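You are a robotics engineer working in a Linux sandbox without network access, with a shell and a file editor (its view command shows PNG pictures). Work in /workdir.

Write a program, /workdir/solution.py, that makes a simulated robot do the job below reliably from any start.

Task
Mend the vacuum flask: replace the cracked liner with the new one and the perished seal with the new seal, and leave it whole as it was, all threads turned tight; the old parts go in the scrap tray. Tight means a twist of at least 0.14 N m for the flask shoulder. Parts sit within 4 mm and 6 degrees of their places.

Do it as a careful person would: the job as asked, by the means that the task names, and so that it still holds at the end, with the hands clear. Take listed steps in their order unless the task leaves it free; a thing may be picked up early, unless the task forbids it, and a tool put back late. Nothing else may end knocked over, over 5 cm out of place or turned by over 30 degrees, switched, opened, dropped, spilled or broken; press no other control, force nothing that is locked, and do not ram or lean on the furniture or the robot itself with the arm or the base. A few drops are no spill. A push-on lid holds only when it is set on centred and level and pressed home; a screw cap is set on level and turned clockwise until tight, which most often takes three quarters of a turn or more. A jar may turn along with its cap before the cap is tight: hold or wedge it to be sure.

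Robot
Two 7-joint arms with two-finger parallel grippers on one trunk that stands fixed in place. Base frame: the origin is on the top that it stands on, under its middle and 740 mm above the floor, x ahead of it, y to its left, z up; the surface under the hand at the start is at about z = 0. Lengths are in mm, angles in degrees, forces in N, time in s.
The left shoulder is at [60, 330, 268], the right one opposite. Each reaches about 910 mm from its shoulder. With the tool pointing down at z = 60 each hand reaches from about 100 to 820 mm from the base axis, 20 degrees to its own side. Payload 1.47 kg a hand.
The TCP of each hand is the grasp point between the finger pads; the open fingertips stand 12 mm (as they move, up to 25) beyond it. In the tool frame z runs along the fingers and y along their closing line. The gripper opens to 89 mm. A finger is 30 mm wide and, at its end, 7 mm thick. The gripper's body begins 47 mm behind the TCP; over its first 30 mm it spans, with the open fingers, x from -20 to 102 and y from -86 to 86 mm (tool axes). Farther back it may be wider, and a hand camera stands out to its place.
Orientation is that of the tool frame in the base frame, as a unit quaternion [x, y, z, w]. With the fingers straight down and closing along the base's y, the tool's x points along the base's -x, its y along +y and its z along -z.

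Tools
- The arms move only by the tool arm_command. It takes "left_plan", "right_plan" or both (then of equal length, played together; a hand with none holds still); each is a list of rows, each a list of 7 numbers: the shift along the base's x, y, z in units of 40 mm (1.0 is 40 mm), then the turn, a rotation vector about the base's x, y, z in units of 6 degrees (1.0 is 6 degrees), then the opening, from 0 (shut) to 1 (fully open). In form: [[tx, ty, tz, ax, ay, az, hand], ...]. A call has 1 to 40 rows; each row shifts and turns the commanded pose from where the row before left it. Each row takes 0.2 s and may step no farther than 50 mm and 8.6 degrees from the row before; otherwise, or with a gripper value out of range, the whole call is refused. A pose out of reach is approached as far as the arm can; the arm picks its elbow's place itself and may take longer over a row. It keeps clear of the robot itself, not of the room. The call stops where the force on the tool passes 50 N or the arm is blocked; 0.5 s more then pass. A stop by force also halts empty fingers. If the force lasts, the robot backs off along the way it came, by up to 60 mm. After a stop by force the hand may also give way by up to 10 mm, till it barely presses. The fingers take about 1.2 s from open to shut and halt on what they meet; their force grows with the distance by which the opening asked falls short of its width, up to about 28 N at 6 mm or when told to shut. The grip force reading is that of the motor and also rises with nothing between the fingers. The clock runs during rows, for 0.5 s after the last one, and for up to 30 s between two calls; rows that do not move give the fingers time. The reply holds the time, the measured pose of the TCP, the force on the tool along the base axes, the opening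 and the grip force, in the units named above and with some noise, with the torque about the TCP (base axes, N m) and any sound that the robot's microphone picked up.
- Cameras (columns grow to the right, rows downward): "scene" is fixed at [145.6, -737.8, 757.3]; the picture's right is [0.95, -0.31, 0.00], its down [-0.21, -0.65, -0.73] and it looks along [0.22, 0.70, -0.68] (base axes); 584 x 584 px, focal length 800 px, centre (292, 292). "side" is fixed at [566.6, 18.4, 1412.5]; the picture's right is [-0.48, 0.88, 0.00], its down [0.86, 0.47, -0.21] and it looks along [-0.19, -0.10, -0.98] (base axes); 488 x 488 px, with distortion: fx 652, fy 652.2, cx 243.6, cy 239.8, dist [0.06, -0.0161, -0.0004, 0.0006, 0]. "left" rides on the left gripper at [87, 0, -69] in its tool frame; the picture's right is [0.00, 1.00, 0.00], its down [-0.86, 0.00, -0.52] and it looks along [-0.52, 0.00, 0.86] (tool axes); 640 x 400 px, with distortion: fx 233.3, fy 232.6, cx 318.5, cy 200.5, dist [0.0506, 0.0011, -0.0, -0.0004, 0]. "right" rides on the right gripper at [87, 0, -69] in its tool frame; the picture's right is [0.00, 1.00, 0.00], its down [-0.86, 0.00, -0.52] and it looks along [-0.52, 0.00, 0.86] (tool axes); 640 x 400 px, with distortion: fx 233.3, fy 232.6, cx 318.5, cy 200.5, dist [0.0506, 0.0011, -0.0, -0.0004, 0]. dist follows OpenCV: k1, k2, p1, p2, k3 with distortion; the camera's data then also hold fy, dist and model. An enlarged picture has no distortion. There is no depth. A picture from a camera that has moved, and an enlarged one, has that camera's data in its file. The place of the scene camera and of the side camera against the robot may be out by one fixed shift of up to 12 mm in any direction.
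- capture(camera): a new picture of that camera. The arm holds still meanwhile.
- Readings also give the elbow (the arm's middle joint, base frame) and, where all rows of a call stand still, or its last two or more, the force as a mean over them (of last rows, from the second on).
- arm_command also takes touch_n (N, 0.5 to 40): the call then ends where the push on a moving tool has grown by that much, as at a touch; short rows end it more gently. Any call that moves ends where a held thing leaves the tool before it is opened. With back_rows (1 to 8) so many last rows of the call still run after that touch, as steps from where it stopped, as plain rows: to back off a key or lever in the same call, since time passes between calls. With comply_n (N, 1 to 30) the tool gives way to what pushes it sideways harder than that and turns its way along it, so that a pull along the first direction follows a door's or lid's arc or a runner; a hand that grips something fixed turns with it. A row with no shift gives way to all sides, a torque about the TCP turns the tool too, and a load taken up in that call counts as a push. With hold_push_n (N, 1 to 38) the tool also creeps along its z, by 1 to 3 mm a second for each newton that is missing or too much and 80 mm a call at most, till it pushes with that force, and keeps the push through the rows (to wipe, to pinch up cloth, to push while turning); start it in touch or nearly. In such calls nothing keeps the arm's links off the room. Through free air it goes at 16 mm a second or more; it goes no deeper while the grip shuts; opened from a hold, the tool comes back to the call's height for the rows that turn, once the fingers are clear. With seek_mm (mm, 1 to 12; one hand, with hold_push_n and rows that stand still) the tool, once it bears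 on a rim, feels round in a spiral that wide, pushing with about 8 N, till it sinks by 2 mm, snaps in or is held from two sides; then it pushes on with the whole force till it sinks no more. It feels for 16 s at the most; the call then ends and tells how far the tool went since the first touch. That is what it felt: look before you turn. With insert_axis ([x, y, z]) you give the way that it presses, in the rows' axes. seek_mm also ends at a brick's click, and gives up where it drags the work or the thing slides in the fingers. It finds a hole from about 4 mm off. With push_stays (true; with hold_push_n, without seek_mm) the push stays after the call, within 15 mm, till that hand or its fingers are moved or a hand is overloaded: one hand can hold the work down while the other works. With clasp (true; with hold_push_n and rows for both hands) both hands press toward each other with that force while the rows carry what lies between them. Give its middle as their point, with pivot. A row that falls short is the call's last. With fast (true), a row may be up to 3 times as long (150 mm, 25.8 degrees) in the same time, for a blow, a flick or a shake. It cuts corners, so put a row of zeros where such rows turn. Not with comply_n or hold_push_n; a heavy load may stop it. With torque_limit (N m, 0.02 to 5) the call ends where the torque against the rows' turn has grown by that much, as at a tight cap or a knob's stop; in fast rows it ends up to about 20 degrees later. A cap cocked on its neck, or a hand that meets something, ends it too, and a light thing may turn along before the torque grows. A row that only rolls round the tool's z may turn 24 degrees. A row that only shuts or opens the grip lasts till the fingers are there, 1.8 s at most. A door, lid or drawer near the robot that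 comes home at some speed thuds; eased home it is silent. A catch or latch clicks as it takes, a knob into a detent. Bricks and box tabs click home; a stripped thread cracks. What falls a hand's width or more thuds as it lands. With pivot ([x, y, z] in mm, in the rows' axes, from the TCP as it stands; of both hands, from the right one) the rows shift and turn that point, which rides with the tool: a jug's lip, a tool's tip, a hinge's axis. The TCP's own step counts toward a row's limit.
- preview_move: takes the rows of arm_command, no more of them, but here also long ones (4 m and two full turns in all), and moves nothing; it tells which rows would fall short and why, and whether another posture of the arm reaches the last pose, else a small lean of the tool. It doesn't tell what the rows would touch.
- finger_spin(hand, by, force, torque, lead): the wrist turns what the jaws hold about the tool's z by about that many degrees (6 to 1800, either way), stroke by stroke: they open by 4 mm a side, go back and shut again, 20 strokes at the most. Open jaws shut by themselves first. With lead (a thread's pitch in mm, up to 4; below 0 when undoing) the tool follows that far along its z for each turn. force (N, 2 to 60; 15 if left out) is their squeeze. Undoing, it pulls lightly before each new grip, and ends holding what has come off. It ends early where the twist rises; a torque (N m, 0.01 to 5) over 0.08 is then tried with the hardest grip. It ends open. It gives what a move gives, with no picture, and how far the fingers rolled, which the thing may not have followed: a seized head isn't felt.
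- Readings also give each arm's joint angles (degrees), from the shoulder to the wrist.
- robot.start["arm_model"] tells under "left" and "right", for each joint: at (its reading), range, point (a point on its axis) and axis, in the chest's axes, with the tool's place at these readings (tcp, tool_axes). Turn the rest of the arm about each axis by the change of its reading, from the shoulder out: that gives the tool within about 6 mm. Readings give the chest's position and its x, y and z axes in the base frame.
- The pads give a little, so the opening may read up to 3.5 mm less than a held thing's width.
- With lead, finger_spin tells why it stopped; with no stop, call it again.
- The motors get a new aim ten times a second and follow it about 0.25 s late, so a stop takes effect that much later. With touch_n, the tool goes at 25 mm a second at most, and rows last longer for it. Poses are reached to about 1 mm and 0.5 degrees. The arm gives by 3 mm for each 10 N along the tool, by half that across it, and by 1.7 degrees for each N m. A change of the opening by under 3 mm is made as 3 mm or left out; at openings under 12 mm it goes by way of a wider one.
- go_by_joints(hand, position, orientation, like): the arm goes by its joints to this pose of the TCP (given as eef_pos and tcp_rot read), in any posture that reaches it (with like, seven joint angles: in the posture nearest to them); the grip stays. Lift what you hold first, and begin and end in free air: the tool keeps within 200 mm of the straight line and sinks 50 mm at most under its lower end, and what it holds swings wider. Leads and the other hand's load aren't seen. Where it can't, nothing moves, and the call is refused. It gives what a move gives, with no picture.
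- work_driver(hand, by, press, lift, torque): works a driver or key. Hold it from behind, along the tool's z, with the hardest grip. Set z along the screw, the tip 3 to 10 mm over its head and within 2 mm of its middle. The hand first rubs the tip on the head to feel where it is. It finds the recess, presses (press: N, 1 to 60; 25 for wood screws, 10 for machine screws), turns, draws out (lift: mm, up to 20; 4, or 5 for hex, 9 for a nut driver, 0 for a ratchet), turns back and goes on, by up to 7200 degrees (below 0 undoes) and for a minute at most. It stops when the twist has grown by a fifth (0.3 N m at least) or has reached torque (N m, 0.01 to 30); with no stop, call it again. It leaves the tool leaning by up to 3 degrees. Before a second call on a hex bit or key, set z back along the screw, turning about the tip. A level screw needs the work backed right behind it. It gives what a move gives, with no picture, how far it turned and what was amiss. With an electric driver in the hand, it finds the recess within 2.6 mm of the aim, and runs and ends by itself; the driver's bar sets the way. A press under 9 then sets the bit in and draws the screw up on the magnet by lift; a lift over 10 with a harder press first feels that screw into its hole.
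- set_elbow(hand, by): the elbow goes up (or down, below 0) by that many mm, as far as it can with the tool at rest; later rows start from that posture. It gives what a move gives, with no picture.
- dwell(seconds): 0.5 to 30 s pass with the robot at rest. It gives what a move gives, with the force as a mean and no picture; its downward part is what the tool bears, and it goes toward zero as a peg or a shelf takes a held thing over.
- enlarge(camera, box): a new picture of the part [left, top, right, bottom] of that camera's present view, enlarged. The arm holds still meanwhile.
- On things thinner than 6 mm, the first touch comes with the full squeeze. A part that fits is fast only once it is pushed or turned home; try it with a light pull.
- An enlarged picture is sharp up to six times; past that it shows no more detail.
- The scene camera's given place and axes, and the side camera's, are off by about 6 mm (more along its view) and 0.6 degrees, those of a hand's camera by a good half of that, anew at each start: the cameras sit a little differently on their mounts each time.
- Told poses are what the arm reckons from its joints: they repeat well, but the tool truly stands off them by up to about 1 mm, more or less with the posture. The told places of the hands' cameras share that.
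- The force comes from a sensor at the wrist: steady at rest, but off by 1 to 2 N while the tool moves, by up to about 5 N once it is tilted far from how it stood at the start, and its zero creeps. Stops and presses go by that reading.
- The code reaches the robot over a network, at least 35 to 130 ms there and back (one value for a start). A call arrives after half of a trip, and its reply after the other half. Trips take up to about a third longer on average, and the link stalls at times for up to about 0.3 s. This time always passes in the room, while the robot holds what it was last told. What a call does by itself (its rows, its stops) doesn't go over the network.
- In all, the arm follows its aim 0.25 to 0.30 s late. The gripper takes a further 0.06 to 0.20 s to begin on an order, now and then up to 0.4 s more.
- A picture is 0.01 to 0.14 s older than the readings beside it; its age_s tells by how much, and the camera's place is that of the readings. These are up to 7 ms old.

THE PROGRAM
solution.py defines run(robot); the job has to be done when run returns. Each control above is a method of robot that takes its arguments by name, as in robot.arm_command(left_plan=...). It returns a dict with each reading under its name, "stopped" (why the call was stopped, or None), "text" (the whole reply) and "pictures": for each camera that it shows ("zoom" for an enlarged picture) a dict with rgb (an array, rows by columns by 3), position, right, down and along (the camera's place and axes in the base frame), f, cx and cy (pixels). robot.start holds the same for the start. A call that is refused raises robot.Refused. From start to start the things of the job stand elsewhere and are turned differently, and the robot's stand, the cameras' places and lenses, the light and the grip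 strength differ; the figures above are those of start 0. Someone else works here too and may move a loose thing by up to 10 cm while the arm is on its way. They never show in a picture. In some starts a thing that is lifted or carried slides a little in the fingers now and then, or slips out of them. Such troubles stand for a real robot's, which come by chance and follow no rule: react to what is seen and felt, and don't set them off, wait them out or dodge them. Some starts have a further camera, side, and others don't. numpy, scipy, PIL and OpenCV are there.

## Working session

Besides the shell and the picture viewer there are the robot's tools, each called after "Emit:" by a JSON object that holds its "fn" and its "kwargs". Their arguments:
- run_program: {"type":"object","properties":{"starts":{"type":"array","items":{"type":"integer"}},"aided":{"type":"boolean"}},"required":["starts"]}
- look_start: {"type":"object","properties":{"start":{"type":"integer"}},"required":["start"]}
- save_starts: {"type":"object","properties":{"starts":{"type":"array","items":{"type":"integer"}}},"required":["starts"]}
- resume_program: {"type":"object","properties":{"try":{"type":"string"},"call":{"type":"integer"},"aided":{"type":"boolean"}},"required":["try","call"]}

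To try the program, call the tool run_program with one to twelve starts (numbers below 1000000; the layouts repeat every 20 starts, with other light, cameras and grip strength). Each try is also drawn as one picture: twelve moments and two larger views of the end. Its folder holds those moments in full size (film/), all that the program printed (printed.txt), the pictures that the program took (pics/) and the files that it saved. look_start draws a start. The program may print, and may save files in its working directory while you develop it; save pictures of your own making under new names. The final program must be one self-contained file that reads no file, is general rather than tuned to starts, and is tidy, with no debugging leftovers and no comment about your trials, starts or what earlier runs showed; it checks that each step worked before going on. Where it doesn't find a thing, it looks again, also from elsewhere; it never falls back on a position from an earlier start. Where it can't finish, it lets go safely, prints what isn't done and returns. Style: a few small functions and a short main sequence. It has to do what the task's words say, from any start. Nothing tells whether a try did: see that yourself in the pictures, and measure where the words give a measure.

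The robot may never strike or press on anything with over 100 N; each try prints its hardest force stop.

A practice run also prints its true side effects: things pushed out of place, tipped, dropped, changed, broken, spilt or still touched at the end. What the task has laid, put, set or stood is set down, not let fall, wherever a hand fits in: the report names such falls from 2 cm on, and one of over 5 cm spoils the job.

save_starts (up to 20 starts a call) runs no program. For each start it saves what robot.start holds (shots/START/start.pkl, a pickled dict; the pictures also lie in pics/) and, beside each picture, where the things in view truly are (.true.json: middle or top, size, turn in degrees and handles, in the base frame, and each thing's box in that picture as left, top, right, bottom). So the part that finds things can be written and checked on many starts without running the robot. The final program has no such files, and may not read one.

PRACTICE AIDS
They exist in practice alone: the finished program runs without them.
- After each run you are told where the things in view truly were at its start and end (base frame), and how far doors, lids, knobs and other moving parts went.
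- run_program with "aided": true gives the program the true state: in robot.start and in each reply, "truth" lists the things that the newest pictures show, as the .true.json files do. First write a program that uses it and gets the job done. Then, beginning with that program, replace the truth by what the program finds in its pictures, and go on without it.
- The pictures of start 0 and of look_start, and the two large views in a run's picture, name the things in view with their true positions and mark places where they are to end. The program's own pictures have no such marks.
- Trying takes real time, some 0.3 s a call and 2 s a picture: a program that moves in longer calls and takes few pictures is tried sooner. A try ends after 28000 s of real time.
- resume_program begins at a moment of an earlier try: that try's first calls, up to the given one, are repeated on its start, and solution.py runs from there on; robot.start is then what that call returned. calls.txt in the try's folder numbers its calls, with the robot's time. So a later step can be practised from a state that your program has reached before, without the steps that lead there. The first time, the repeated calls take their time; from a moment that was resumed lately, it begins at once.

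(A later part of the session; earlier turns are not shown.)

```bash
cd /workdir && cat dev/p3_job.py
```

```text
def at(field, xy):
    """The values of a field over GRID at these points."""
    cell = np.clip(np.rint((xy - GRID[0, 0]) / CELL).astype(int), 0, np.array(field.shape[::-1]) - 1)
    return field[cell[..., 1], cell[..., 0]]


class Bench:
    """What stands where, and how the working arm finds, takes and puts down a part."""

    def __init__(self, robot, parts):
        self.right, self.left = Arm(robot, "right"), Arm(robot, "left")
        self.arm, self.parts, self.held = self.right, parts, None
        self.tray, self.tray_angle = None, 0.0
        self.doubted = np.zeros(2)      # the last place that a part seemed to have left
        self.clutter = np.zeros(GRID.shape[:2], bool)

    def standing(self):
        return [part for part in self.parts if part.xy is not None and part is not self.held]

    def stack(self, part):
        """The part and those that stand on or under it."""
        return [part] if part.xy is None else [other for other in self.standing() if distance(other.xy, part.xy) < 15]

    def move(self, part, xy):
        for other in self.stack(part):
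            other.xy = xy

    def outside_tray(self, xy):
        """How far these points lie beyond the tray's rim; below 0 inside it."""
        return np.max(abs((xy - self.tray) @ frame(self.tray_angle).T) - TRAY, axis=-1)

    # Room for the hand

    def taken(self, z, margin=0.0, but=()):
        """The cells of GRID where the robot, a part or the tray stands higher than z."""
        discs = [((0, 0), 45), (self.arm.base, 75), (self.arm.base * [1, -1], 115)]
        discs += [(part.xy, part.radius) for part in self.standing() if part.top > z and part not in but]
        taken = np.any([distance(GRID, xy) < radius + margin for xy, radius in discs], axis=0)
        outside = self.outside_tray(GRID)
        return taken | (outside < margin) & (z < 35) & ((outside > -8) | (z <= 0))

    def room(self, z, but=()):
        """For each cell of GRID, the distance to the nearest thing that stands higher than z; below 0 inside it."""
        taken = self.taken(z, but=but) | self.clutter & (z < 260)
        return (ndimage.distance_transform_edt(~taken) - ndimage.distance_transform_edt(taken)) * CELL

    def stances(self, xy, z, offset=(0, 0)):
        """For each heading in reach with the hand's point at offset over xy: the gap to the nearest thing,
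        the place of the TCP and the roll."""
        arm, found = self.arm, {}
        slant = np.sin(np.radians(arm.lean))
        body, between = HAND_OUTLINE + [80 * slant, 0], [part for part in self.standing() if distance(part.xy, xy) < 15]
        levels = ((self.room(z + 40), body), (self.room(z + 40 - 100 * slant), body[:2]),
                  (self.room(z - 15, but=between), FINGER_CORNERS * [1, arm.opening / 2 + 10] - [TIP * slant, 0]))
        for heading in range(0, 360, 10):
            tcp = xy - offset @ frame(heading)
            wrist = tcp + 245 * slant * unit(heading)
            if abs(wrap(heading - arm.bearing(wrist))) <= MAX_ROLL - 10 and min(arm.reach(wrist, z), arm.reach(wrist, CLEAR_Z)) > 0:
                gap = min(at(room, tcp + corners @ frame(heading)).min() for room, corners in levels)
                found[heading] = Stance(gap, tcp, wrap(heading - arm.bearing(tcp)))
        if not found:
            raise Setback(f"the {arm.side} arm does not reach {np.round(xy)}")
        return found

    def stance(self, xy, z, offset=(0, 0), toward=None, line=None):
        """A stance with room for the hand. As far as it can, it heads toward one angle, or either way along a line."""
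        def worth(heading, stance):
            turn = abs(stance.roll if toward is None else wrap(heading - toward))
            askew = 0 if line is None else abs(wrap(2 * (heading - line))) / 2
            return np.interp(stance.gap, [-100, 10, 30, 50], [-3300, 0, 80, 100]) - 0.1 * turn - 3 * askew
        return max(self.stances(xy, z, offset).items(), key=lambda item: worth(*item))[1]

    def free_rolls(self, xy):
        """The ends of the widest range through which the hand can roll over xy."""
        rolls = np.arange(-MAX_ROLL, MAX_ROLL + 1, 5)
        gaps = at(self.room(CLEAR_Z), xy + 100 * unit(self.arm.bearing(xy) + rolls))
        runs, _ = ndimage.label(gaps > 40)
        return rolls[runs == np.argmax(np.bincount(runs)[1:]) + 1][[0, -1]]

    def parking_spot(self, near):
        """A bare spot in easy reach, not far from near, with room all round for the hand."""
        outward = GRID - self.arm.base
        far = distance(GRID, self.arm.base) + 1e-6
        wrist = at(self.room(170), GRID - 110 * outward / far[..., None])
        score = np.minimum(self.room(0), 115) + np.minimum(wrist, 60) - 0.1 * distance(GRID, near)
        score -= 0.3 * np.maximum(abs(far - 430), 100)
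        score[(abs(far - 420) > 140) | (distance(GRID, self.arm.base * [1, -1]) < 300)] = -np.inf
        return peak(score, GRID)[0]

    # Moving

    def use_arm_for(self, *places):
        """Makes an arm that reaches these places (the first above all) the working one; the right if both do."""
        arm = max((self.right, self.left), key=lambda arm: (
            arm.reach(places[0], 330) > 0, min(0, *(arm.reach(xy, 340) for xy in places))))
        self.travel(self.arm.home, HOME_Z, 0)
        if arm is not self.arm:
            self.arm.park()
            self.arm = arm
        arm.swing_home()
        if len(arm.camera.wood) < 1000:
            arm.camera.wide()

    def clear_height(self, xy):
        """The height at which fingers and load pass over all that stands between here and xy."""
        if self.held is None:
            return CLEAR_Z
        way = np.linspace(self.arm.aim[:2], xy, 30)
        tops = [part.top for part in self.standing()
                if distance(way, part.xy).min() < part.radius + self.held.radius + 25]
        return max(CLEAR_Z, max(tops, default=0) + self.held.hang + 30)

    def travel(self, xy, z, roll):
        """Straight up, across and straight down."""
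        arm, high = self.arm, self.clear_height(xy)
        if arm.aim[2] < high:
            arm.go(z=high, step=25)
        arm.go(xy, max(z, high), roll, step=20 if self.held else 40)
        arm.square_up()
        if z < high:
            arm.go(z=z, step=30)

    # Finding

    def look_round(self, xy):
        """Two wide pictures of a place, from high up on opposite sides."""
        arm, pictures = self.arm, []
        bearing, out = arm.bearing(xy), np.clip(distance(xy, arm.base), 280, 500)
        for roll in (90, -90) if arm.roll > 0 else (-90, 90):
            _, tcp, roll = self.stance(arm.base + out * unit(bearing), HOME_Z, (-60, 0), bearing + roll)
            self.travel(tcp, HOME_Z, roll)
            pictures.append(arm.camera.wide())
        return pictures

    def search(self, part, pictures, feet=None):
        """Finds the part roughly, trying it on the table, in the flask and at the height where it last stood."""
        grid, found = patch([350, -50], 480, 2.0), []
        for foot in feet or {0, part.seat, part.foot}:
            others = [other for other in self.standing() if other not in self.stack(part) and not other.seated]
            likely = np.all([distance(grid, other.xy) > 35 for other in others], axis=0)
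            if part.xy is not None:
                likely = likely / (1 + (distance(grid, part.xy) / 200) ** 4)
            scores = [likeness(picture, replace(part, foot=foot), grid) for picture in pictures]
            score = np.sum(np.square(ndimage.maximum_filter(scores, (1, 5, 5))), axis=0)
            found.append((*peak(ndimage.uniform_filter(score, 3) * likely, grid), foot))
        xy, score, foot = max(found, key=lambda place: place[1])
        if score < 0.2:
            raise Setback(f"the {part.name} was not found")
        if foot == part.foot:
            self.move(part, xy)
        part.xy, part.foot = xy, foot

    def sight(self, part, toward):
        """Looks straight down on the place where the part should be."""
        arm, camera = self.arm, self.arm.camera
        over = arm.base + max(distance(part.xy, arm.base), 190) * unit(arm.bearing(part.xy))
        z = max(self.clear_height(over), part.top + max(170, 7 * max(part.rings)) - camera.above)
        _, tcp, roll = self.stance(over, z, [camera.ahead, 0] - camera.error[:2], toward)
        self.travel(tcp, z, roll)
        return camera.sight(part)

    def locate(self, part):
        """Measures the part's axis till two looks from different headings agree; searches if it has gone."""
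        arm, last = self.arm, None
        for look in range(7):
            sighting = self.sight(part, arm.heading + 180 if last else arm.bearing(part.xy) + 80 * np.sign(arm.roll + 1))
            if sighting is None:
                self.search(part, self.look_round(part.xy))
            elif last is None:
                self.move(part, arm.camera.place(sighting))
            else:
                arm.camera.learn(last, sighting)
                first, second = arm.camera.place(last), arm.camera.place(sighting)
                settled = distance(first, second) < 1 + look / 2 and distance(second, part.xy) < 4
                self.move(part, (first + second) / 2 if settled else second)
                part.cant = (last.cant + sighting.cant) / 2
                if settled:
                    return
            last = sighting
        raise Setback(f"the {part.name} could not be measured")

    def locate_tray(self, pictures=None):
        self.tray, angle = find_tray(pictures or self.look_round(self.tray), None if pictures else self.tray)
        self.tray_angle += wrap(2 * (angle - self.tray_angle)) / 2

    def confirm(self, part):
        """Looks whether the part stands where it was put."""
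        sighting = self.sight(part, self.arm.heading)
        if sighting is None or distance(self.arm.camera.place(sighting), part.xy) > 12:
            raise Setback(f"the {part.name} is not where it was put")

    def shows_elsewhere(self, part):
        """Whether a last wide picture shows the part in another place than where it was measured."""
        grid = patch(part.xy, 130, 1.0)
        score = likeness(self.arm.camera.wide(), part, grid, uncoloured=0.5)
        print('   THERE', part.name, round(score[distance(grid, part.xy) < 25].max() / score.max(), 2), round(score.max(), 2))
        return score.max() > max(0.25, score[distance(grid, part.xy) < 25].max() / 0.6)

    # Handling

    def straddle(self, part, z, shift=0.0, line=None):
        """Brings the open fingers down to z on both sides of the located part, if it is still there."""
        arm = self.arm
        arm.opening = part.width + 22
        gap, xy, roll = self.stance(part.xy + shift, z, (3 if arm.lean else 0, 0), line=line)
        print('   GAP', part.name, round(gap), arm.lean, round(at(self.room(part.hang - 15, but=[part]), part.xy)), round(distance(part.xy, self.arm.base)))
        self.travel(xy, max(part.top + 30, 65 if gap > 0 else 200), roll)
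        if not part.seated and distance(part.xy, self.doubted) > 5 and self.shows_elsewhere(part):
            self.doubted = part.xy
            raise Setback(f"the {part.name} has been moved")
        if arm.lower(z):
            raise Setback(f"the fingers met something at the {part.name}")

    def gauge(self, part, z, line=None):
        """Closes the fingers on the part to learn where its axis lies between them.
        A seal slides to the middle and stays there; a liner tilts to it and is seen to fall back."""
        arm, camera = self.arm, self.arm.camera
        self.straddle(part, z, line=line)
        arm.grip(part.width - 2)
        axis, clamped = arm.pos[:2], None if part.soft else camera.zoom(camera.finger_box)
        arm.grip(part.width + 22)
        if clamped:
            axis = axis - lip_shift(camera.zoom(camera.finger_box), clamped, part)
        across = unit(arm.heading + 90)
        print('   GAUGE', part.name, round(arm.heading), round((axis - part.xy) @ across, 2), np.round(axis - arm.pos[:2], 2).tolist())
        self.move(part, part.xy + across * ((axis - part.xy) @ across))

    def holds(self, part):
        return abs(self.arm.width - part.squeezed) < 6 and self.arm.squeeze > 8

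    def check_hold(self):
        if not self.holds(self.held):
            raise Setback(f"the {self.held.name} is not in the hand")

    def grasp(self, part):
        self.arm.grip(0)
        self.held = part
        self.check_hold()
        self.arm.lift(15, step=5)
        self.check_hold()

    def get_at(self, part):
        """Locates a part, and brings a low one out of a tight place; if need be, with the hand leaning away."""
        arm = self.arm
        self.locate(part)
        arm.opening = part.width + 22
        cramped = part.top < 80 and (distance(part.xy, arm.base) < 230 or self.stance(part.xy, part.hang).gap < 5)
        if cramped:
            self.travel(arm.home, CLEAR_Z, 0)
            arm.lean_by(24)
        if cramped or part.top < 80 and at(self.room(part.hang - 15, but=[part]), part.xy) < 55:
            self.straddle(part, part.foot + part.hang + (3 if cramped else 0))
            self.grasp(part)
            self.free_hand()
            self.locate(part)

    def take(self, part):
        self.get_at(part)
        self.straddle(part, part.foot + part.hang)
        self.grasp(part)

    def set_down(self, xy, foot, rim, roll=None):
        """Lowers the held part at xy, slowly from the height rim on, till it rests with its underside at foot."""
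        arm, part = self.arm, self.held
        z = foot + part.hang
        self.travel(xy, rim + part.hang + 25, self.stance(xy, z, toward=arm.heading).roll if roll is None else roll)
        self.check_hold()
        touched = arm.lower(z + 8, 2.5)
        if touched and arm.pos[2] > z + 30 and not part.soft:
            arm.feel_in()
            touched = arm.lower(z + 8, 2.5)
        if not (touched or arm.lower(z - 8, 1.5 if part.soft else 2.5, step=2)) or arm.pos[2] > z + 30:
            raise Setback(f"the {part.name} did not go into its place")
        self.check_hold()

    def let_go(self, foot):
        arm, part = self.arm, self.held
        part.xy, part.foot, self.held = arm.aim[:2].copy(), foot, None
        arm.grip(part.width + 16)
        arm.go(z=max(part.top + 45, arm.aim[2]), step=20)

    def set_aside(self):
        self.set_down(self.parking_spot(self.parts[0].xy), 0, 0)
        self.let_go(0)

    def free_hand(self):
        """Puts down what the hand still holds and takes it clear of everything."""
        arm = self.arm
        arm.play([arm.row()])
        if self.held and self.holds(self.held):
            self.set_aside()
        elif self.held and distance(arm.pos[:2], self.held.xy) > 25:
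            self.held.xy, self.held.foot = arm.pos[:2].copy(), 0
        self.held = None
        arm.grip(min(max(arm.opening, arm.width + 16), OPEN))
        arm.go(z=max(arm.aim[2], CLEAR_Z), step=25)
        if arm.lean:
            arm.go(arm.home, roll=0)
            arm.lean_by(0)

    def press(self, part):
        """Presses on the part's top with the fingertips, and checks that it is as low as it should be."""
        arm = self.arm
        arm.go(z=max(arm.aim[2], part.top + 45), step=20)
        arm.opening = 28
        self.travel(part.xy, part.top + 45, self.stance(part.xy, part.top + TIP).roll)
        arm.lower(part.top + TIP - 5, touch=6, step=2)
        over = arm.pos[2] - TIP - part.top
        print('   PRESS', part.name, round(over, 1), arm.push)
        arm.go(z=arm.aim[2] + 20)
        if abs(over) > 3.5:
            raise Setback(f"the {part.name} is not home")


class Job(Bench):
    """The steps of the mending. Each can begin again from wherever a setback has left its part."""

    def __init__(self, robot):
        self.body = Part("flask body", 135, 95, (42, 45), ("green", 42, 45), seat=0)
        self.cover = Part("flask cover", 72, 30, (30,), ("green", 0, 26), seat=171, width=59, squeezed=58, hang=47)
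        self.shoulder = Part("flask shoulder", 113, 47, (19,), ("blue", 19, 23), seat=123, width=51, squeezed=51, hang=75)
        self.old_liner = Part("cracked liner", 185, 39, (14, 17.5), ("grey", 0, 12), seat=10, width=36, squeezed=36, hang=179)
        self.old_seal = Part("perished seal", 12, 22, (14, 22), ("brown", 15, 21), seat=186, width=44, squeezed=21, hang=25,
                             soft=True)
        self.new_liner = replace(self.old_liner, name="new liner", foot=4)
        self.new_seal = replace(self.old_seal, name="new seal", tint=("red", 15, 21))
        self.carton = Part("liner carton", 50, 60, (), (), seat=None)
        self.flask = [self.body, self.old_liner, self.old_seal, self.shoulder, self.cover]
        self.undone = 0.0           # how far the shoulder is unscrewed
        self.miss = np.zeros(2)     # how far beside the liner's axis the seal has come down so far
        super().__init__(robot, self.flask + [self.new_liner, self.new_seal, self.carton])

    def find_the_parts(self):
        self.left.park()
        self.right.swing_home()
        jitter = np.random.default_rng().uniform(-40, 40, 2) if self.tray is not None else 0
        self.tray = np.array([330.0, 70.0])
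        for part in self.parts:
            part.xy = None
        pictures = self.look_round(np.add([350, -230], jitter)) + self.look_round(self.tray + jitter)
        self.locate_tray(pictures)
        for part, foot in ((self.cover, self.cover.seat), (self.new_liner, 4), (self.new_seal, 0)):
            self.search(part, pictures, [foot])
        for part in self.flask:
            part.xy, part.foot = self.cover.xy, part.seat
        self.carton.xy = self.new_liner.xy
        self.clutter = ndimage.binary_opening(~bare_table(pictures) & ~self.taken(0, 20), np.ones((9, 9)))

    def take_the_cover_off(self):
        self.use_arm_for(self.cover.xy)
        self.take(self.cover)
        self.set_aside()
        self.confirm(self.cover)

    def regrip(self, roll):
        """Takes the shoulder anew, at the height to which its thread has brought it."""
        arm, shoulder = self.arm, self.shoulder
        arm.grip(shoulder.width + 12)
        arm.lower(shoulder.seat + shoulder.hang + np.clip(self.undone, 0, THREAD) * PITCH / 360)
        arm.go(roll=roll)
        arm.grip(0)
        if not self.holds(shoulder):
            raise Setback("the flask shoulder is not in the hand")

    def turn_shoulder(self, by, push, **options):
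        """Pressing down keeps the body from turning along. Returns why the turn was stopped."""
        begin = self.arm.roll
        stopped = self.arm.turn_pressing(by, push, **options)
        self.undone += self.arm.roll - begin
        return stopped

    def unscrew_the_shoulder(self):
        """The weight on a short lift tells when it is off."""
        shoulder = self.shoulder
        if not shoulder.seated:
            return
        self.use_arm_for(shoulder.xy)
        self.locate(shoulder)
        self.straddle(shoulder, shoulder.foot + shoulder.hang + 3)
        arm, empty, (first, last) = self.arm, self.arm.push, self.free_rolls(shoulder.xy)
        while self.undone < 2 * THREAD:
            self.regrip(first)
            if self.undone < 36:
                self.turn_shoulder(36, 32, step=2)
            stopped = self.turn_shoulder(last - arm.roll if self.undone < THREAD else 30, 16, step=16, torque_limit=0.08)
            arm.ease()
            if stopped or self.undone > THREAD - 30:
                arm.lift(8, step=4)
                print('   UNSCREW', self.undone, stopped, arm.push - empty)
                if arm.push > empty - 2.4:
                    self.grasp(shoulder)
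                    self.set_aside()
                    return self.confirm(shoulder)
                arm.lower(arm.aim[2] - 12, touch=4.5, step=3)
        self.undone = 0.0
        raise Setback("the flask shoulder does not come off")

    def slide_up(self, seal, pinch):
        """A light pinch slides a seal up onto the liner's lip; squeezed any lower, it clamps the liner.
        Returns whether the seal has come off, without the liner."""
        arm, empty = self.arm, self.arm.push
        for opening in (pinch, pinch, pinch, pinch if seal.steep else 38, 0):
            if opening == 0 and seal.steep:
                arm.go(seal.xy - 1.6 * seal.cant, step=2)
            arm.grip(opening)
            arm.lift(8.4, step=3)
            print('   PULL', opening, arm.pos[2], arm.width, arm.squeeze, round(arm.push - empty, 1))
            if arm.push < empty - 1.3:
                arm.lower(LIP - 10)
                return False
        return self.holds(seal)

    def pull_off(self, seal):
        """Takes a seal off the liner; a cocked one by the two sides that are level with each other."""
        for pinch in (42.0, 41.6, 42.3, 41.2):
            self.locate(seal)
            if not seal.seated:
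                return self.take(seal)
            self.straddle(seal, LIP - 6, line=angle_of(seal.cant) if seal.cocked else None)
            if self.slide_up(seal, pinch):
                return self.grasp(seal)
            self.arm.grip(64)
        raise Setback(f"the {seal.name} does not come off")

    def scrap(self, part, along):
        self.use_arm_for(part.xy, self.tray + along * unit(self.tray_angle))
        self.locate_tray()
        if part.soft and part.seated:
            self.pull_off(part)
        else:
            self.take(part)
        self.set_down(self.tray + along * unit(self.tray_angle), 4, 35)
        self.let_go(4)
        self.confirm(part)
        self.locate_tray()
        if self.outside_tray(part.xy) > 0:
            raise Setback(f"the {part.name} is not in the tray")

    def scrap_the_seal(self):
        self.scrap(self.old_seal, 45)

    def scrap_the_liner(self):
        self.scrap(self.old_liner, -45)

    def fit_the_liner(self):
        liner = self.new_liner
        self.use_arm_for(liner.xy, self.body.xy)
        self.take(liner)
        self.locate(self.body)
        self.set_down(self.body.xy, liner.seat, self.body.top)
        self.let_go(liner.seat)
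        self.confirm(liner)

    def take_squarely(self, seal):
        """Centres a seal between the fingers and takes it crosswise; returns how far ahead of the TCP it sits."""
        arm = self.arm
        self.get_at(seal)
        self.gauge(seal, seal.foot + seal.hang)
        self.straddle(seal, seal.foot + seal.hang, line=arm.heading + 90)
        arm.grip(0)
        ahead = (seal.xy - arm.pos[:2]) @ unit(arm.heading)
        self.grasp(seal)
        return ahead

    def lay_on(self, seal, liner):
        """Lets the squeezed seal spring round on the liner's lip, with the fingers down beside it as walls."""
        arm = self.arm
        self.locate(liner)
        for across in (90, 0):
            self.gauge(liner, LIP + 6, arm.bearing(liner.xy) + across)
        roll, forward = arm.roll, unit(arm.heading)
        xy = liner.xy - self.miss - (self.take_squarely(seal) + SPRING) * forward
        self.set_down(xy, LIP, LIP, roll)
        arm.go(z=arm.aim[2] + 1)
        arm.centre(xy)
        print('   LAY', np.round(frame(arm.heading) @ (arm.pos[:2] - xy), 2).tolist(), np.round(xy - liner.xy, 2).tolist(), arm.pos[2])
        arm.grip(seal.width - 4)
        for _ in range(2):
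            arm.lower(LIP + 4, touch=5, step=3)
        arm.grip(seal.width + 1)
        self.let_go(seal.seat)

    def level(self, seal):
        """Pushes a cocked seal from its low side till it drops over the liner's neck; returns whether it has."""
        for _ in range(4):
            self.locate(seal)
            print('   CANT', np.hypot(*seal.cant).round(2), angle_of(seal.cant).round())
            if not seal.seated or seal.steep or not seal.cocked:
                break
            low = angle_of(seal.cant)
            self.straddle(seal, LIP + 5, shift=-5 * unit(low), line=low + 90)
            self.arm.grip(seal.width)
            self.arm.grip(64)
        return seal.seated and not seal.cocked

    def fit_the_seal(self):
        seal = self.new_seal
        self.use_arm_for(seal.xy, self.body.xy)
        if seal.seated and not self.level(seal):
            self.miss = self.miss + seal.cant / 6
            self.pull_off(seal)
            self.set_aside()
        if not seal.seated:
            self.lay_on(seal, self.new_liner)
            if not self.level(seal):
                raise Setback("the new seal does not sit level")
        self.press(seal)

    def tighten(self):
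        """Turns on in small steps, pressing hard so that the body stays; returns whether the twist is reached."""
        arm = self.arm
        for step in range(20):
            arm.turn_pressing(-2, 28, step=1.5)
            arm.play([arm.row()] * 3)
            print('   TIGHT', arm.roll, arm.twist, arm.push)
            if arm.twist > TIGHT or step > 5 and arm.twist < 0.08:
                break
        return arm.twist > 0.17

    def screw_down(self, first, last):
        """Screws the held shoulder down, stroke by stroke, till it is tight."""
        arm, self.undone = self.arm, THREAD
        while self.undone > -THREAD:
            stopped = self.turn_shoulder(last - arm.roll, 16, step=12, torque_limit=0.08)
            print('   SCREW', self.undone, arm.pos, arm.twist, stopped)
            if arm.roll - last < 50:
                arm.ease()
                self.regrip(first)
            if stopped and self.tighten():
                self.undone = 0.0
                return
        self.undone = 0.0
        raise Setback("the flask shoulder does not get tight")

    def screw_the_shoulder_on(self):
        shoulder, seal = self.shoulder, self.new_seal
        self.unscrew_the_shoulder()
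        if seal.cocked or not seal.seated:
            self.fit_the_seal()
        self.use_arm_for(shoulder.xy, self.body.xy)
        self.take(shoulder)
        self.locate(seal)
        if seal.cocked or not seal.seated:
            raise Setback("the new seal has left its seat")
        last, first = self.free_rolls(self.body.xy)
        self.set_down(self.body.xy, shoulder.seat + 6, seal.top, first)
        shoulder.xy, shoulder.foot, self.held = self.body.xy, shoulder.seat, None
        self.screw_down(first, last)
        self.arm.ease()
        self.arm.grip(shoulder.width + 16)
        self.press(shoulder)

    def put_the_cover_on(self):
        cover = self.cover
        self.use_arm_for(cover.xy, self.shoulder.xy)
        self.take(cover)
        self.locate(self.shoulder)
        self.set_down(self.shoulder.xy, cover.seat, self.shoulder.top)
        self.let_go(cover.seat)
        self.press(cover)
        self.confirm(cover)


def attempt(job, step, troubles):
    """Tries a step, each time from a free hand, till it works; returns the last setback if it never does."""
    setback = None
    for _ in range(TRIES):
        try:
            if setback:
                job.free_hand()
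            return step()
        except troubles as trouble:
            setback = trouble
            print(f"Setback: {trouble}.")
    return setback


def run(robot):
    job, troubles = Job(robot), (Setback, robot.Refused)
    steps = [job.find_the_parts, job.take_the_cover_off, job.unscrew_the_shoulder, job.scrap_the_seal,
             job.scrap_the_liner, job.fit_the_liner, job.fit_the_seal, job.screw_the_shoulder_on, job.put_the_cover_on]
    for number, step in enumerate(steps):
        print('STEP', step.__name__)
        setback = attempt(job, step, troubles)
        if setback:
            left = ", ".join(step.__name__.replace("_", " ") for step in steps[number:])
            print(f"Not done: {left}. Reason: {setback}.")
            break
    attempt(job, job.free_hand, troubles)
```

```bash
cd /workdir && cat dev/p2_see.py
```

```text
def patch(xy, half, cell):
    """A square grid of points round xy."""
    steps = np.arange(-round(half / cell), round(half / cell) + 1) * cell
    return np.stack(np.meshgrid(steps, steps), axis=-1) + xy


def rectify(picture, xy, z):
    """The picture's colours at the points xy of the level plane z, and which of them it shows."""
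    ray = np.dstack([xy, np.full(xy.shape[:2], z)]) - picture["position"]
    depth = np.maximum(ray @ picture["along"], 1.0)
    u, v = ray @ picture["right"] / depth, ray @ picture["down"] / depth
    k1, k2 = picture.get("dist", (0.0, 0.0))[:2]
    square = np.minimum(u * u + v * v, 9.0)
    gain = 1 + k1 * square + k2 * square**2
    cols = (picture["cx"] + picture["f"] * u * gain).astype(np.float32)
    rows = (picture["cy"] + picture.get("fy", picture["f"]) * v * gain).astype(np.float32)
    rgb = picture["rgb"].astype(np.float32)
    shown = (cols > 1) & (cols < rgb.shape[1] - 2) & (rows > 1) & (rows < rgb.shape[0] - 2)
    return cv2.remap(rgb, cols, rows, cv2.INTER_LINEAR, borderMode=cv2.BORDER_REPLICATE), shown


def hues(rgb):
    """How much redder and how much bluer than green a colour is."""
    r, g, b = np.moveaxis(rgb, -1, 0)
    return (r - g) / (r + g + 20), (b - g) / (b + g + 20)


def tinted(rgb, colour):
    """Where a colour-balanced picture has this colour."""
    redder, bluer = hues(rgb)
    return {"green": (redder < -0.04) & (bluer < 0.03), "red": redder > 0.27, "blue": bluer > 0.08,
            "brown": (abs(redder - 0.18) < 0.09) & (bluer > -0.15) & (rgb[..., 1] < 85),
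            "wood": (abs(redder - 0.12) < 0.055) & (abs(bluer + 0.15) < 0.075),
            "grey": (abs(redder) < 0.07) & (abs(bluer) < 0.11) | (rgb.max(axis=-1) < 35)}[colour]


def wood_in(picture):
    """Samples of the table's colour: under any colour cast, wood is the warmest large area."""
    rgb, shown = rectify(picture, patch([350, 0], 400, 10.0), 0.0)
    warmth = np.subtract(*hues(rgb))
    return rgb[shown & (warmth > np.percentile(warmth[shown], 90) - 0.1)]


def edges(rgb, shown):
    """Edge directions as complex numbers of twice the angle, of size 1 where an edge is clear."""
    smooth = cv2.GaussianBlur(np.log(rgb + 20), (0, 0), 0.8)
    slope = np.gradient(smooth, axis=1) + 1j * np.gradient(smooth, axis=0)
    return shown * (slope**2).sum(axis=-1) / ((abs(slope)**2).sum(axis=-1) + 0.004)


def likeness(picture, part, grid, uncoloured=0.0):
    """From 0 to 1: how much the picture looks as if the part stood at each point of the grid.
    Uncoloured is what its round edges count for where its colour doesn't show."""
    cell = grid[0, 1, 0] - grid[0, 0, 0]
    rgb, shown = rectify(picture, grid, part.top)
    offset = patch(0, max(*part.rings, part.tint[2]) + 2 * cell, cell) @ [1, 1j]
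    rings = sum(np.exp(-((abs(offset) - radius) / cell) ** 2) for radius in part.rings)
    roundness = fftconvolve(edges(rgb, shown), rings * np.exp(-2j * np.angle(offset)) / rings.sum(), "same")
    colour, inner, outer = part.tint
    band = (abs(offset) >= inner) & (abs(offset) <= outer)
    share = fftconvolve(tinted(rgb, colour) * shown, band / band.sum(), "same")
    return np.maximum(roundness.real, 0) * np.clip(2 * share, uncoloured, 1)


def peak(score, grid):
    best = np.unravel_index(np.argmax(score), score.shape)
    return grid[best], score[best]


def axis_of(picture, part, guess):
    """The point near the guess round which the rings of the part's top come out sharpest."""
    radii = np.arange(min(part.rings) - 2.5, max(part.rings) + 2.5, 0.15)
    spokes = radii[:, None] * unit(np.arange(0, 360, 4.0))[:, None]
    spokes = spokes[rectify(picture, guess + 1.08 * spokes, part.top)[1].all(axis=1)]

    def blur(shift):
        r, g, b = np.log(rectify(picture, guess + shift + spokes, part.top)[0] + 20).mean(axis=0).T
        slopes = ndimage.gaussian_filter1d([3 * (r - g), 3 * (b - g), g], 1.5, order=1, mode="nearest")
        return -np.sum(slopes**2)
    return guess + brute(blur, [(-2, 2)] * 2, Ns=9) if len(spokes) > 30 else guess


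def outline(picture, seal, guess):
    """The middle of a seal's outline, and how far its hole is off that: toward the low side, if it is cocked."""
    grid = patch(guess, 30, 0.25)
    redder, out = hues(cv2.GaussianBlur(rectify(picture, grid, seal.top)[0], (0, 0), 1.5))[0], distance(grid, guess)
    level = 0.75 * np.percentile(redder[abs(out - 18) < 2], 60)
    ring = ndimage.binary_opening((redder > level) & (out < 28), np.ones((7, 7)))
    whole = ndimage.binary_fill_holes(ring)
    if not (whole & ~ring).any():
        return guess, np.zeros(2)
    middle = grid[whole].mean(axis=0)
    return middle, grid[whole & ~ring].mean(axis=0) - middle


def lip_shift(first, second, liner):
    """How far the liner's lip has moved from one close picture to the other."""
    grid = patch(liner.xy, 30, 0.5)
    middle = peak(likeness(first, liner, grid, uncoloured=1.0), grid)[0]
    spokes = middle + np.linspace(12, 16.5, 30)[:, None] * unit(np.arange(0, 360, 3.0))[:, None]

    def lip(picture, shift):
        grey = np.log(rectify(picture, spokes + shift, liner.top)[0].sum(axis=-1) + 60)
        return ndimage.gaussian_filter1d(grey, 1.5, order=1, mode="nearest").ravel()
    before = lip(first, 0)
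    return brute(lambda shift: -np.corrcoef(before, lip(second, shift))[0, 1], [(-3, 3)] * 2, Ns=13)


def find_tray(pictures, near=None):
    """Middle and direction of the dark grey rectangle that stands out most from the table."""
    votes, views = np.zeros((2, *GRID.shape[:2]))
    for picture in pictures:
        rgb, shown = rectify(picture, GRID, 20.0)
        votes += shown & tinted(rgb, "grey") & (abs(rgb[..., 1] - 75) < 45)
        views += shown
    found, possible = [], distance(GRID, [350, 0]) < 450 if near is None else distance(GRID, near) < 150
    for angle in range(0, 180, 5):
        outside = np.max(abs(patch(0, 170, CELL) @ frame(angle).T) - TRAY, axis=-1)
        inside, round_it = outside < 0, (outside >= 0) & (outside < 25)
        shape = inside / inside.sum() - round_it / round_it.sum()
        found.append((*peak(fftconvolve(votes / np.maximum(views, 1), shape, "same") * possible, GRID), angle))
    xy, score, angle = max(found, key=lambda tray: tray[1])
    if score < 0.45:
        raise Setback("the scrap tray was not found")
    return xy, angle


def bare_table(pictures):
    """The cells of GRID in which any of the pictures shows the table's wood."""
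    plans = [rectify(picture, GRID, 0.0) for picture in pictures]
    woods = [ndimage.binary_opening(shown & tinted(rgb, "wood"), np.ones((3, 3))) for rgb, shown in plans]
    return np.any(woods, axis=0)


class Camera:
    """A hand's camera. It takes its colour balance from the table's wood, and it learns how far it is
    off its told place from seeing one point at two headings."""

    def __init__(self, robot, side, pos, rot):
        self.robot, self.side = robot, side
        told = robot.start["pictures"][side]
        self.wood = [WOOD]          # samples of the table as this camera sees it
        self.ahead, _, self.above = rot.inv().apply(told["position"] - pos) * [1, -1, -1]
        self.plumb_box = self.box(told, rot.apply([0, 0, 1]), 96, 60)
        self.finger_box = self.box(told, pos + rot.apply([0, 0, 6]) - told["position"], 56, 45)
        self.error = np.zeros(4)    # ahead and left at 200 mm under the camera, and their growth per 100 mm
        self.terms, self.gaps = np.diag([0.03, 0.03, 1.0, 1.0]), np.zeros(4)

    @staticmethod
    def box(picture, ray, wide, high):
        """The part of the picture round a ray in its middle plane."""
        row = picture["cy"] + picture["f"] * (ray @ picture["down"]) / (ray @ picture["along"])
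        return [int(picture["cx"] - wide), max(int(row - high), 0), int(picture["cx"] + wide), int(row + high)]

    @staticmethod
    def sway(picture, z):
        """The matrix that turns the camera's error into the shift of what it sees at height z."""
        turn = frame(angle_of(-picture["along"])).T
        return np.hstack([turn, turn * (picture["position"][2] - z - 200) / 100])

    def balanced(self, picture):
        return {**picture, "rgb": picture["rgb"] * WOOD / np.median(self.wood, axis=0)}

    def wide(self):
        picture = self.robot.capture(camera=self.side)["pictures"][self.side]
        self.wood = np.vstack([self.wood, wood_in(picture)])
        shift = self.sway(picture, picture["position"][2] - 200) @ self.error
        return self.balanced({**picture, "position": picture["position"] - np.r_[shift, 0]})

    def zoom(self, box):
        return self.balanced(self.robot.enlarge(camera=self.side, box=box)["pictures"]["zoom"])

    def sight(self, part):
        """The part as seen straight under the camera; None if it isn't there."""
        picture = self.zoom(self.plumb_box)
        grid = patch(part.xy, max(part.rings) + 25, 0.6)
        xy, score = peak(likeness(picture, part, grid), grid)
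        if score < 0.2:
            return None
        middle, cant = outline(picture, part, xy) if part.soft and part.seated else (xy, np.zeros(2))
        xy = middle if np.hypot(*cant) > STEEP else axis_of(picture, part, xy)
        return Sighting(xy, self.sway(picture, part.top), cant)

    def place(self, sighting):
        return sighting.xy - sighting.sway @ self.error

    def learn(self, first, second):
        """Takes in two sightings of one thing; a pair that disagrees with the rest counts for little."""
        if distance(self.place(first), self.place(second)) < 25:
            self.terms = np.vstack([self.terms, first.sway - second.sway])
            self.gaps = np.r_[self.gaps, first.xy - second.xy]
            self.error = least_squares(lambda error: self.terms @ error - self.gaps, self.error, loss="soft_l1").x
```

```bash
cd /workdir; cat dev/x.sh dev/f.sh dev/b.sh; cat dev/e22.py | head -80; ls runs | grep 071
```

```text
#!/bin/bash
cd /workdir; cat dev/p0_head.py dev/p2_see.py dev/p1_arm.py dev/p3_job.py dev/elib.py $1 dev/dbg.py > solution.py
#!/bin/bash
# tidy build: no dbg, no development prints
cd /workdir; { cat dev/p0_head.py dev/p2_see.py; printf '\n\n'; cat dev/p1_arm.py dev/p3_job.py; } | grep -v "^ *print('" > solution.py
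python3 -m pyflakes solution.py 2>/dev/null; python3 -c "import ast;ast.parse(open('/workdir/solution.py').read())"; grep -n "print" solution.py; wc -l solution.py
#!/bin/bash
cd /workdir; cat dev/p0_head.py dev/p2_see.py dev/p1_arm.py dev/p3_job.py dev/dbg.py > solution.py


def run(robot):
    global SPRING
    job, troubles = Job(robot), (Setback, robot.Refused)
    for step in [job.find_the_parts, job.take_the_cover_off, job.unscrew_the_shoulder, job.scrap_the_seal, job.scrap_the_liner, job.fit_the_liner]:
        print('STEP', step.__name__)
        if attempt(job, step, troubles): return print('Not done', step.__name__)
    seal = job.new_seal; out = []
    def place():
        job.use_arm_for(seal.xy, job.body.xy); job.lay_on(seal, job.new_liner)
        h = job.arm.heading; job.locate(seal); c = np.hypot(*seal.cant)
        out.append(f"{SPRING}:" + (f"{c:.1f}@{wrap(angle_of(seal.cant) - h):.0f}" if c > .7 else 'ok' if seal.seated else 'off'))
    def clear():
        job.locate(seal)
        if seal.seated:
            job.pull_off(seal); job.set_aside()
    for SPRING in (0.7, 1.3, 0.7, 1.3, 0.7, 1.3):
        print('STEP trial', SPRING)
        if attempt(job, place, troubles) or attempt(job, clear, troubles): break
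    print('>>', job.arm.side, *out)
    job.free_hand()
071_start102
071_start111
071_start43
071_start45
071_start52
071_start56
071_start57
071_start60
071_start66
071_start69
071_start74
071_start79
```

```bash
cd /workdir && cat dev/dbg.py; cat dev/e21.py; grep -v "^ *\(arm_command\|capture\|enlarge\|go_by\)" runs/071_start79/printed.txt | head -80
```

```text
import pickle as _pk, time as _time
_run = run
_out = open('log.txt', 'w'); _print = print
def print(*a):
    if a and str(a[0]).startswith(('Not done', '!! Trace', '>>', 'Setback')): _print(*a)
    _print(*a, file=_out, flush=True)
import sys as _sys
def _where():
    f = _sys._getframe(2); names = []; part = ''
    while f:
        if f.f_code.co_name in ('locate', 'confirm', 'straddle', 'look_round', 'find_the_parts', 'scrap', 'fetch'): names.append(f.f_code.co_name)
        if not part and 'part' in f.f_locals and hasattr(f.f_locals['part'], 'name'): part = f.f_locals['part'].name
        f = f.f_back
    return (names[0] if names else '') + ':' + part
_peak = peak; _last = [None]; _spy = [None]
def peak(score, grid):
    r = _peak(score, grid); _last[0] = r
    who = _sys._getframe(1).f_code.co_name
    if who in ('sight', 'straddle', 'search', 'parking_spot'): print('   PEAK', who, r[0], round(float(r[1]), 2))
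    return r
def _true(part):
    t = _spy[0].T.get(part.name)
    if t is None: return None
    return np.array(t['centre'][:2]) - (25.3 * unit(t['yaw']) if part.name == 'flask body' else 0)
if 'Bench' in globals():
    _locate = Bench.locate; _ft = find_tray
    def locate_(self, part):
        _locate(self, part); t = _true(part)
        print('   LOCATED', part.name, np.round(part.xy, 2).tolist(), 'err', None if t is None else part.xy - t, 'cam', np.round(self.arm.camera.error, 2).tolist())
    Bench.locate = locate_
    _sight = Camera.sight
    def sight_(self, part):
        r = _sight(self, part)
        if r: print('   SIGHT', part.name, np.round(self.place(r), 2).tolist(), np.round(r.cant, 2).tolist() if part.soft else '')
        return r
    Camera.sight = sight_
    def find_tray(p, near=None):
        r = _ft(p, near); print('   TRAY', r, round(float(_last[0][1]), 2), _spy[0].tray); return r
class _Spy:
    def __init__(s, robot):
        s._r = robot; s.start = dict(robot.start); s.start.setdefault('arm_model', {'left': {'point': [[60., 330., 0]]}, 'right': {'point': [[60., -330., 0]]}}); s.Refused = robot.Refused; s.T = {}; s.tray = None; s.now = set(); s.tag = ''; s.log = []; s.n = 0; s.t0 = _time.time()
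        s._truth(robot.start); s.last = robot.start; _spy[0] = s
        s.start['pictures'] = dict(s.start.get('pictures') or {})
        for h in ('left', 'right'):
            if h not in s.start['pictures'] and h + '_tcp_rot' in s.start:
                R = Rotation.from_quat(s.start[h + '_tcp_rot'])
                s.start['pictures'][h] = dict(position=s.start[h + '_eef_pos'] + R.apply([87, 0, -69]), down=R.apply([-.8554, 0, -.5179]), along=R.apply([-.5179, 0, .8554]), f=233.3, cx=318.5, cy=200.5, right=R.apply([0, 1, 0]), rgb=np.ones((400, 640, 3)) * globals().get('WOODS', {}).get(h, WOOD))
    def _truth(s, r):
        ts = [t for t in r.get('truth') or [] if 'centre' in t]
        for t in r.get('truth') or []:
            if t['name'] == 'scrap tray' and 'top' in t:
                if s.tray != t['top']: print('      T tray', t['top'], t['yaw'])
                s.tray = t['top']
        s.now = {t['name'] for t in ts}
        for t in ts:
            o = s.T.get(t['name'])
            if o is None or max(abs(a - b) for a, b in zip(o['centre'], t['centre'])) > 1.5 or abs(o['tilt'] - t['tilt']) > 1 or abs(wrap(o['yaw'] - t['yaw'])) > 2:
                print('      T', t['name'], t['centre'], 'yaw', t['yaw'], 'tilt', t['tilt'], t['foot_top_z'])
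            s.T[t['name']] = t
    def __getattr__(s, name):
        f = getattr(s._r, name)
        def g(**k):
            try:
                r = f(**k)
            except s.Refused as e:
                print('REFUSED', name, e); raise
            s.n += 1
            h = k.get('hand') or k.get('camera') or ('left' if 'left_plan' in k else 'right')
            if h not in ('left', 'right'): h = 'right'
            opts = {a: b for a, b in k.items() if not a.endswith('_plan') and a not in ('hand', 'camera', 'orientation', 'like', 'position')}
            rows = k.get(h + '_plan')
            if r.get('pictures'):
                p = list(r['pictures'].values())[0]
                s.tag = _where()
                s.log.append(dict(n=s.n, tag=s.tag, kind=name, side=h, pos=s.last[h + '_eef_pos'], rot=s.last[h + '_tcp_rot'], width=s.last[h + '_width'],
                                  pic={a: b for a, b in p.items() if a != 'rgb'}, truth=r.get('truth')))
                print(f"{s.n:4d} {h[0]} {name} {s.tag}")
                s._truth(r)
            elif h + '_eef_pos' in r:
                s.last = r
                x = Rotation.from_quat(r[h + '_tcp_rot']).apply([1, 0, 0])
                print(f"{s.n:4d} {r['clock']:6.1f} {h[0]} {len(rows) if rows else name} {opts or ''} p={r[h + '_eef_pos']} h={np.degrees(np.arctan2(x[1], x[0])):.0f} F={r.get(h + '_mean force', r[h + '_force'])} M={r[h + '_moment']} w={r[h + '_width']} g={r[h + '_grip_force']} j={[round(v) for v in r[h + '_joint angles']]}" + (' STOP ' + r['stopped'][:110] if r['stopped'] else ''))
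            extra = [l for l in r['text'].split('\n') if l.strip() and not l.startswith(('left_', 'right_', 'chest', 'clock', 'left joints', 'right joints', 'stopped in', 'head pan'))]
            if extra and not r.get('pictures'): print('      NOTE', extra)
            return r
        return g
def run(robot):
    np.set_printoptions(precision=1, suppress=True, linewidth=160)
    spy = _Spy(robot)
    try:
        _run(spy)
    except BaseException:
        import traceback; print('!! Trace', traceback.format_exc()[-500:])
    finally:
        _pk.dump(spy.log, open('log.pkl', 'wb'))
        print('FINAL', {n: (t['centre'], t['yaw'], t['tilt']) for n, t in spy.T.items()})
        print('REAL', round(_time.time() - spy.t0))


rng = np.random.default_rng()
def drop(job, part, step, z):
    arm = job.arm; robot = arm.robot; before = robot.T[part.name]['tilt'] if robot.T[part.name]['tilt'] > 90 else 0
    spot = job.parking_spot(arm.base + [350, 0]); d = unit(arm.bearing(spot) + 90)
    job.travel(spot - 5 * step * d, max(z, 300), 0); arm.go(z=z)
    rows = [arm.row((*(step * d), 0))] * 3
    arm.opening = part.width + 20
    arm.play(rows + [arm.row((*(step * d), 0))] * 5 + [arm.row()] * 14); arm.resync(); at_ = arm.pos.copy()
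    job.held = None
    arm.go(z=400)
    for c in ('scene', arm.side): robot.capture(camera=c)
    t = robot.T[part.name]
    print('>> drop', part.name[-5:], 'v', step * 5, 'h', round(z - part.hang), 'went', round(distance(t['centre'][:2], spot)), 'tilt', abs(t['tilt'] - before))
    part.xy, part.foot = np.array(t['centre'][:2]), 0
    return t['tilt'] < 5 or t['tilt'] > 175 and part is not job.shoulder
def run(robot):
    job, troubles = Job(robot), (Setback, robot.Refused)
    job.find_the_parts()
    def trial(part, speeds, z):
        for v in speeds:
            job.use_arm_for(part.xy); job.take(part)
            if not drop(job, part, v, z): return job.look_round(part.xy)
    def ring(): trial(job.new_seal, [0, 12, 12, 20, 20, 40, 40], 260)
    def cover(): trial(job.cover, [0, 12, 12, 20, 40], 290)
    def shoulder(): job.unscrew_the_shoulder(); trial(job.shoulder, [0, 12, 12, 20], 290)
    for step in (ring, cover, shoulder):
        try: step()
        except troubles as e: print('>> failed', step.__name__, e); job.free_hand()
Setback: the fingers met something at the new seal.
>> right 0.7:ok 1.3:1.5@65 0.7:ok 1.3:ok 0.7:ok 1.3:ok
```

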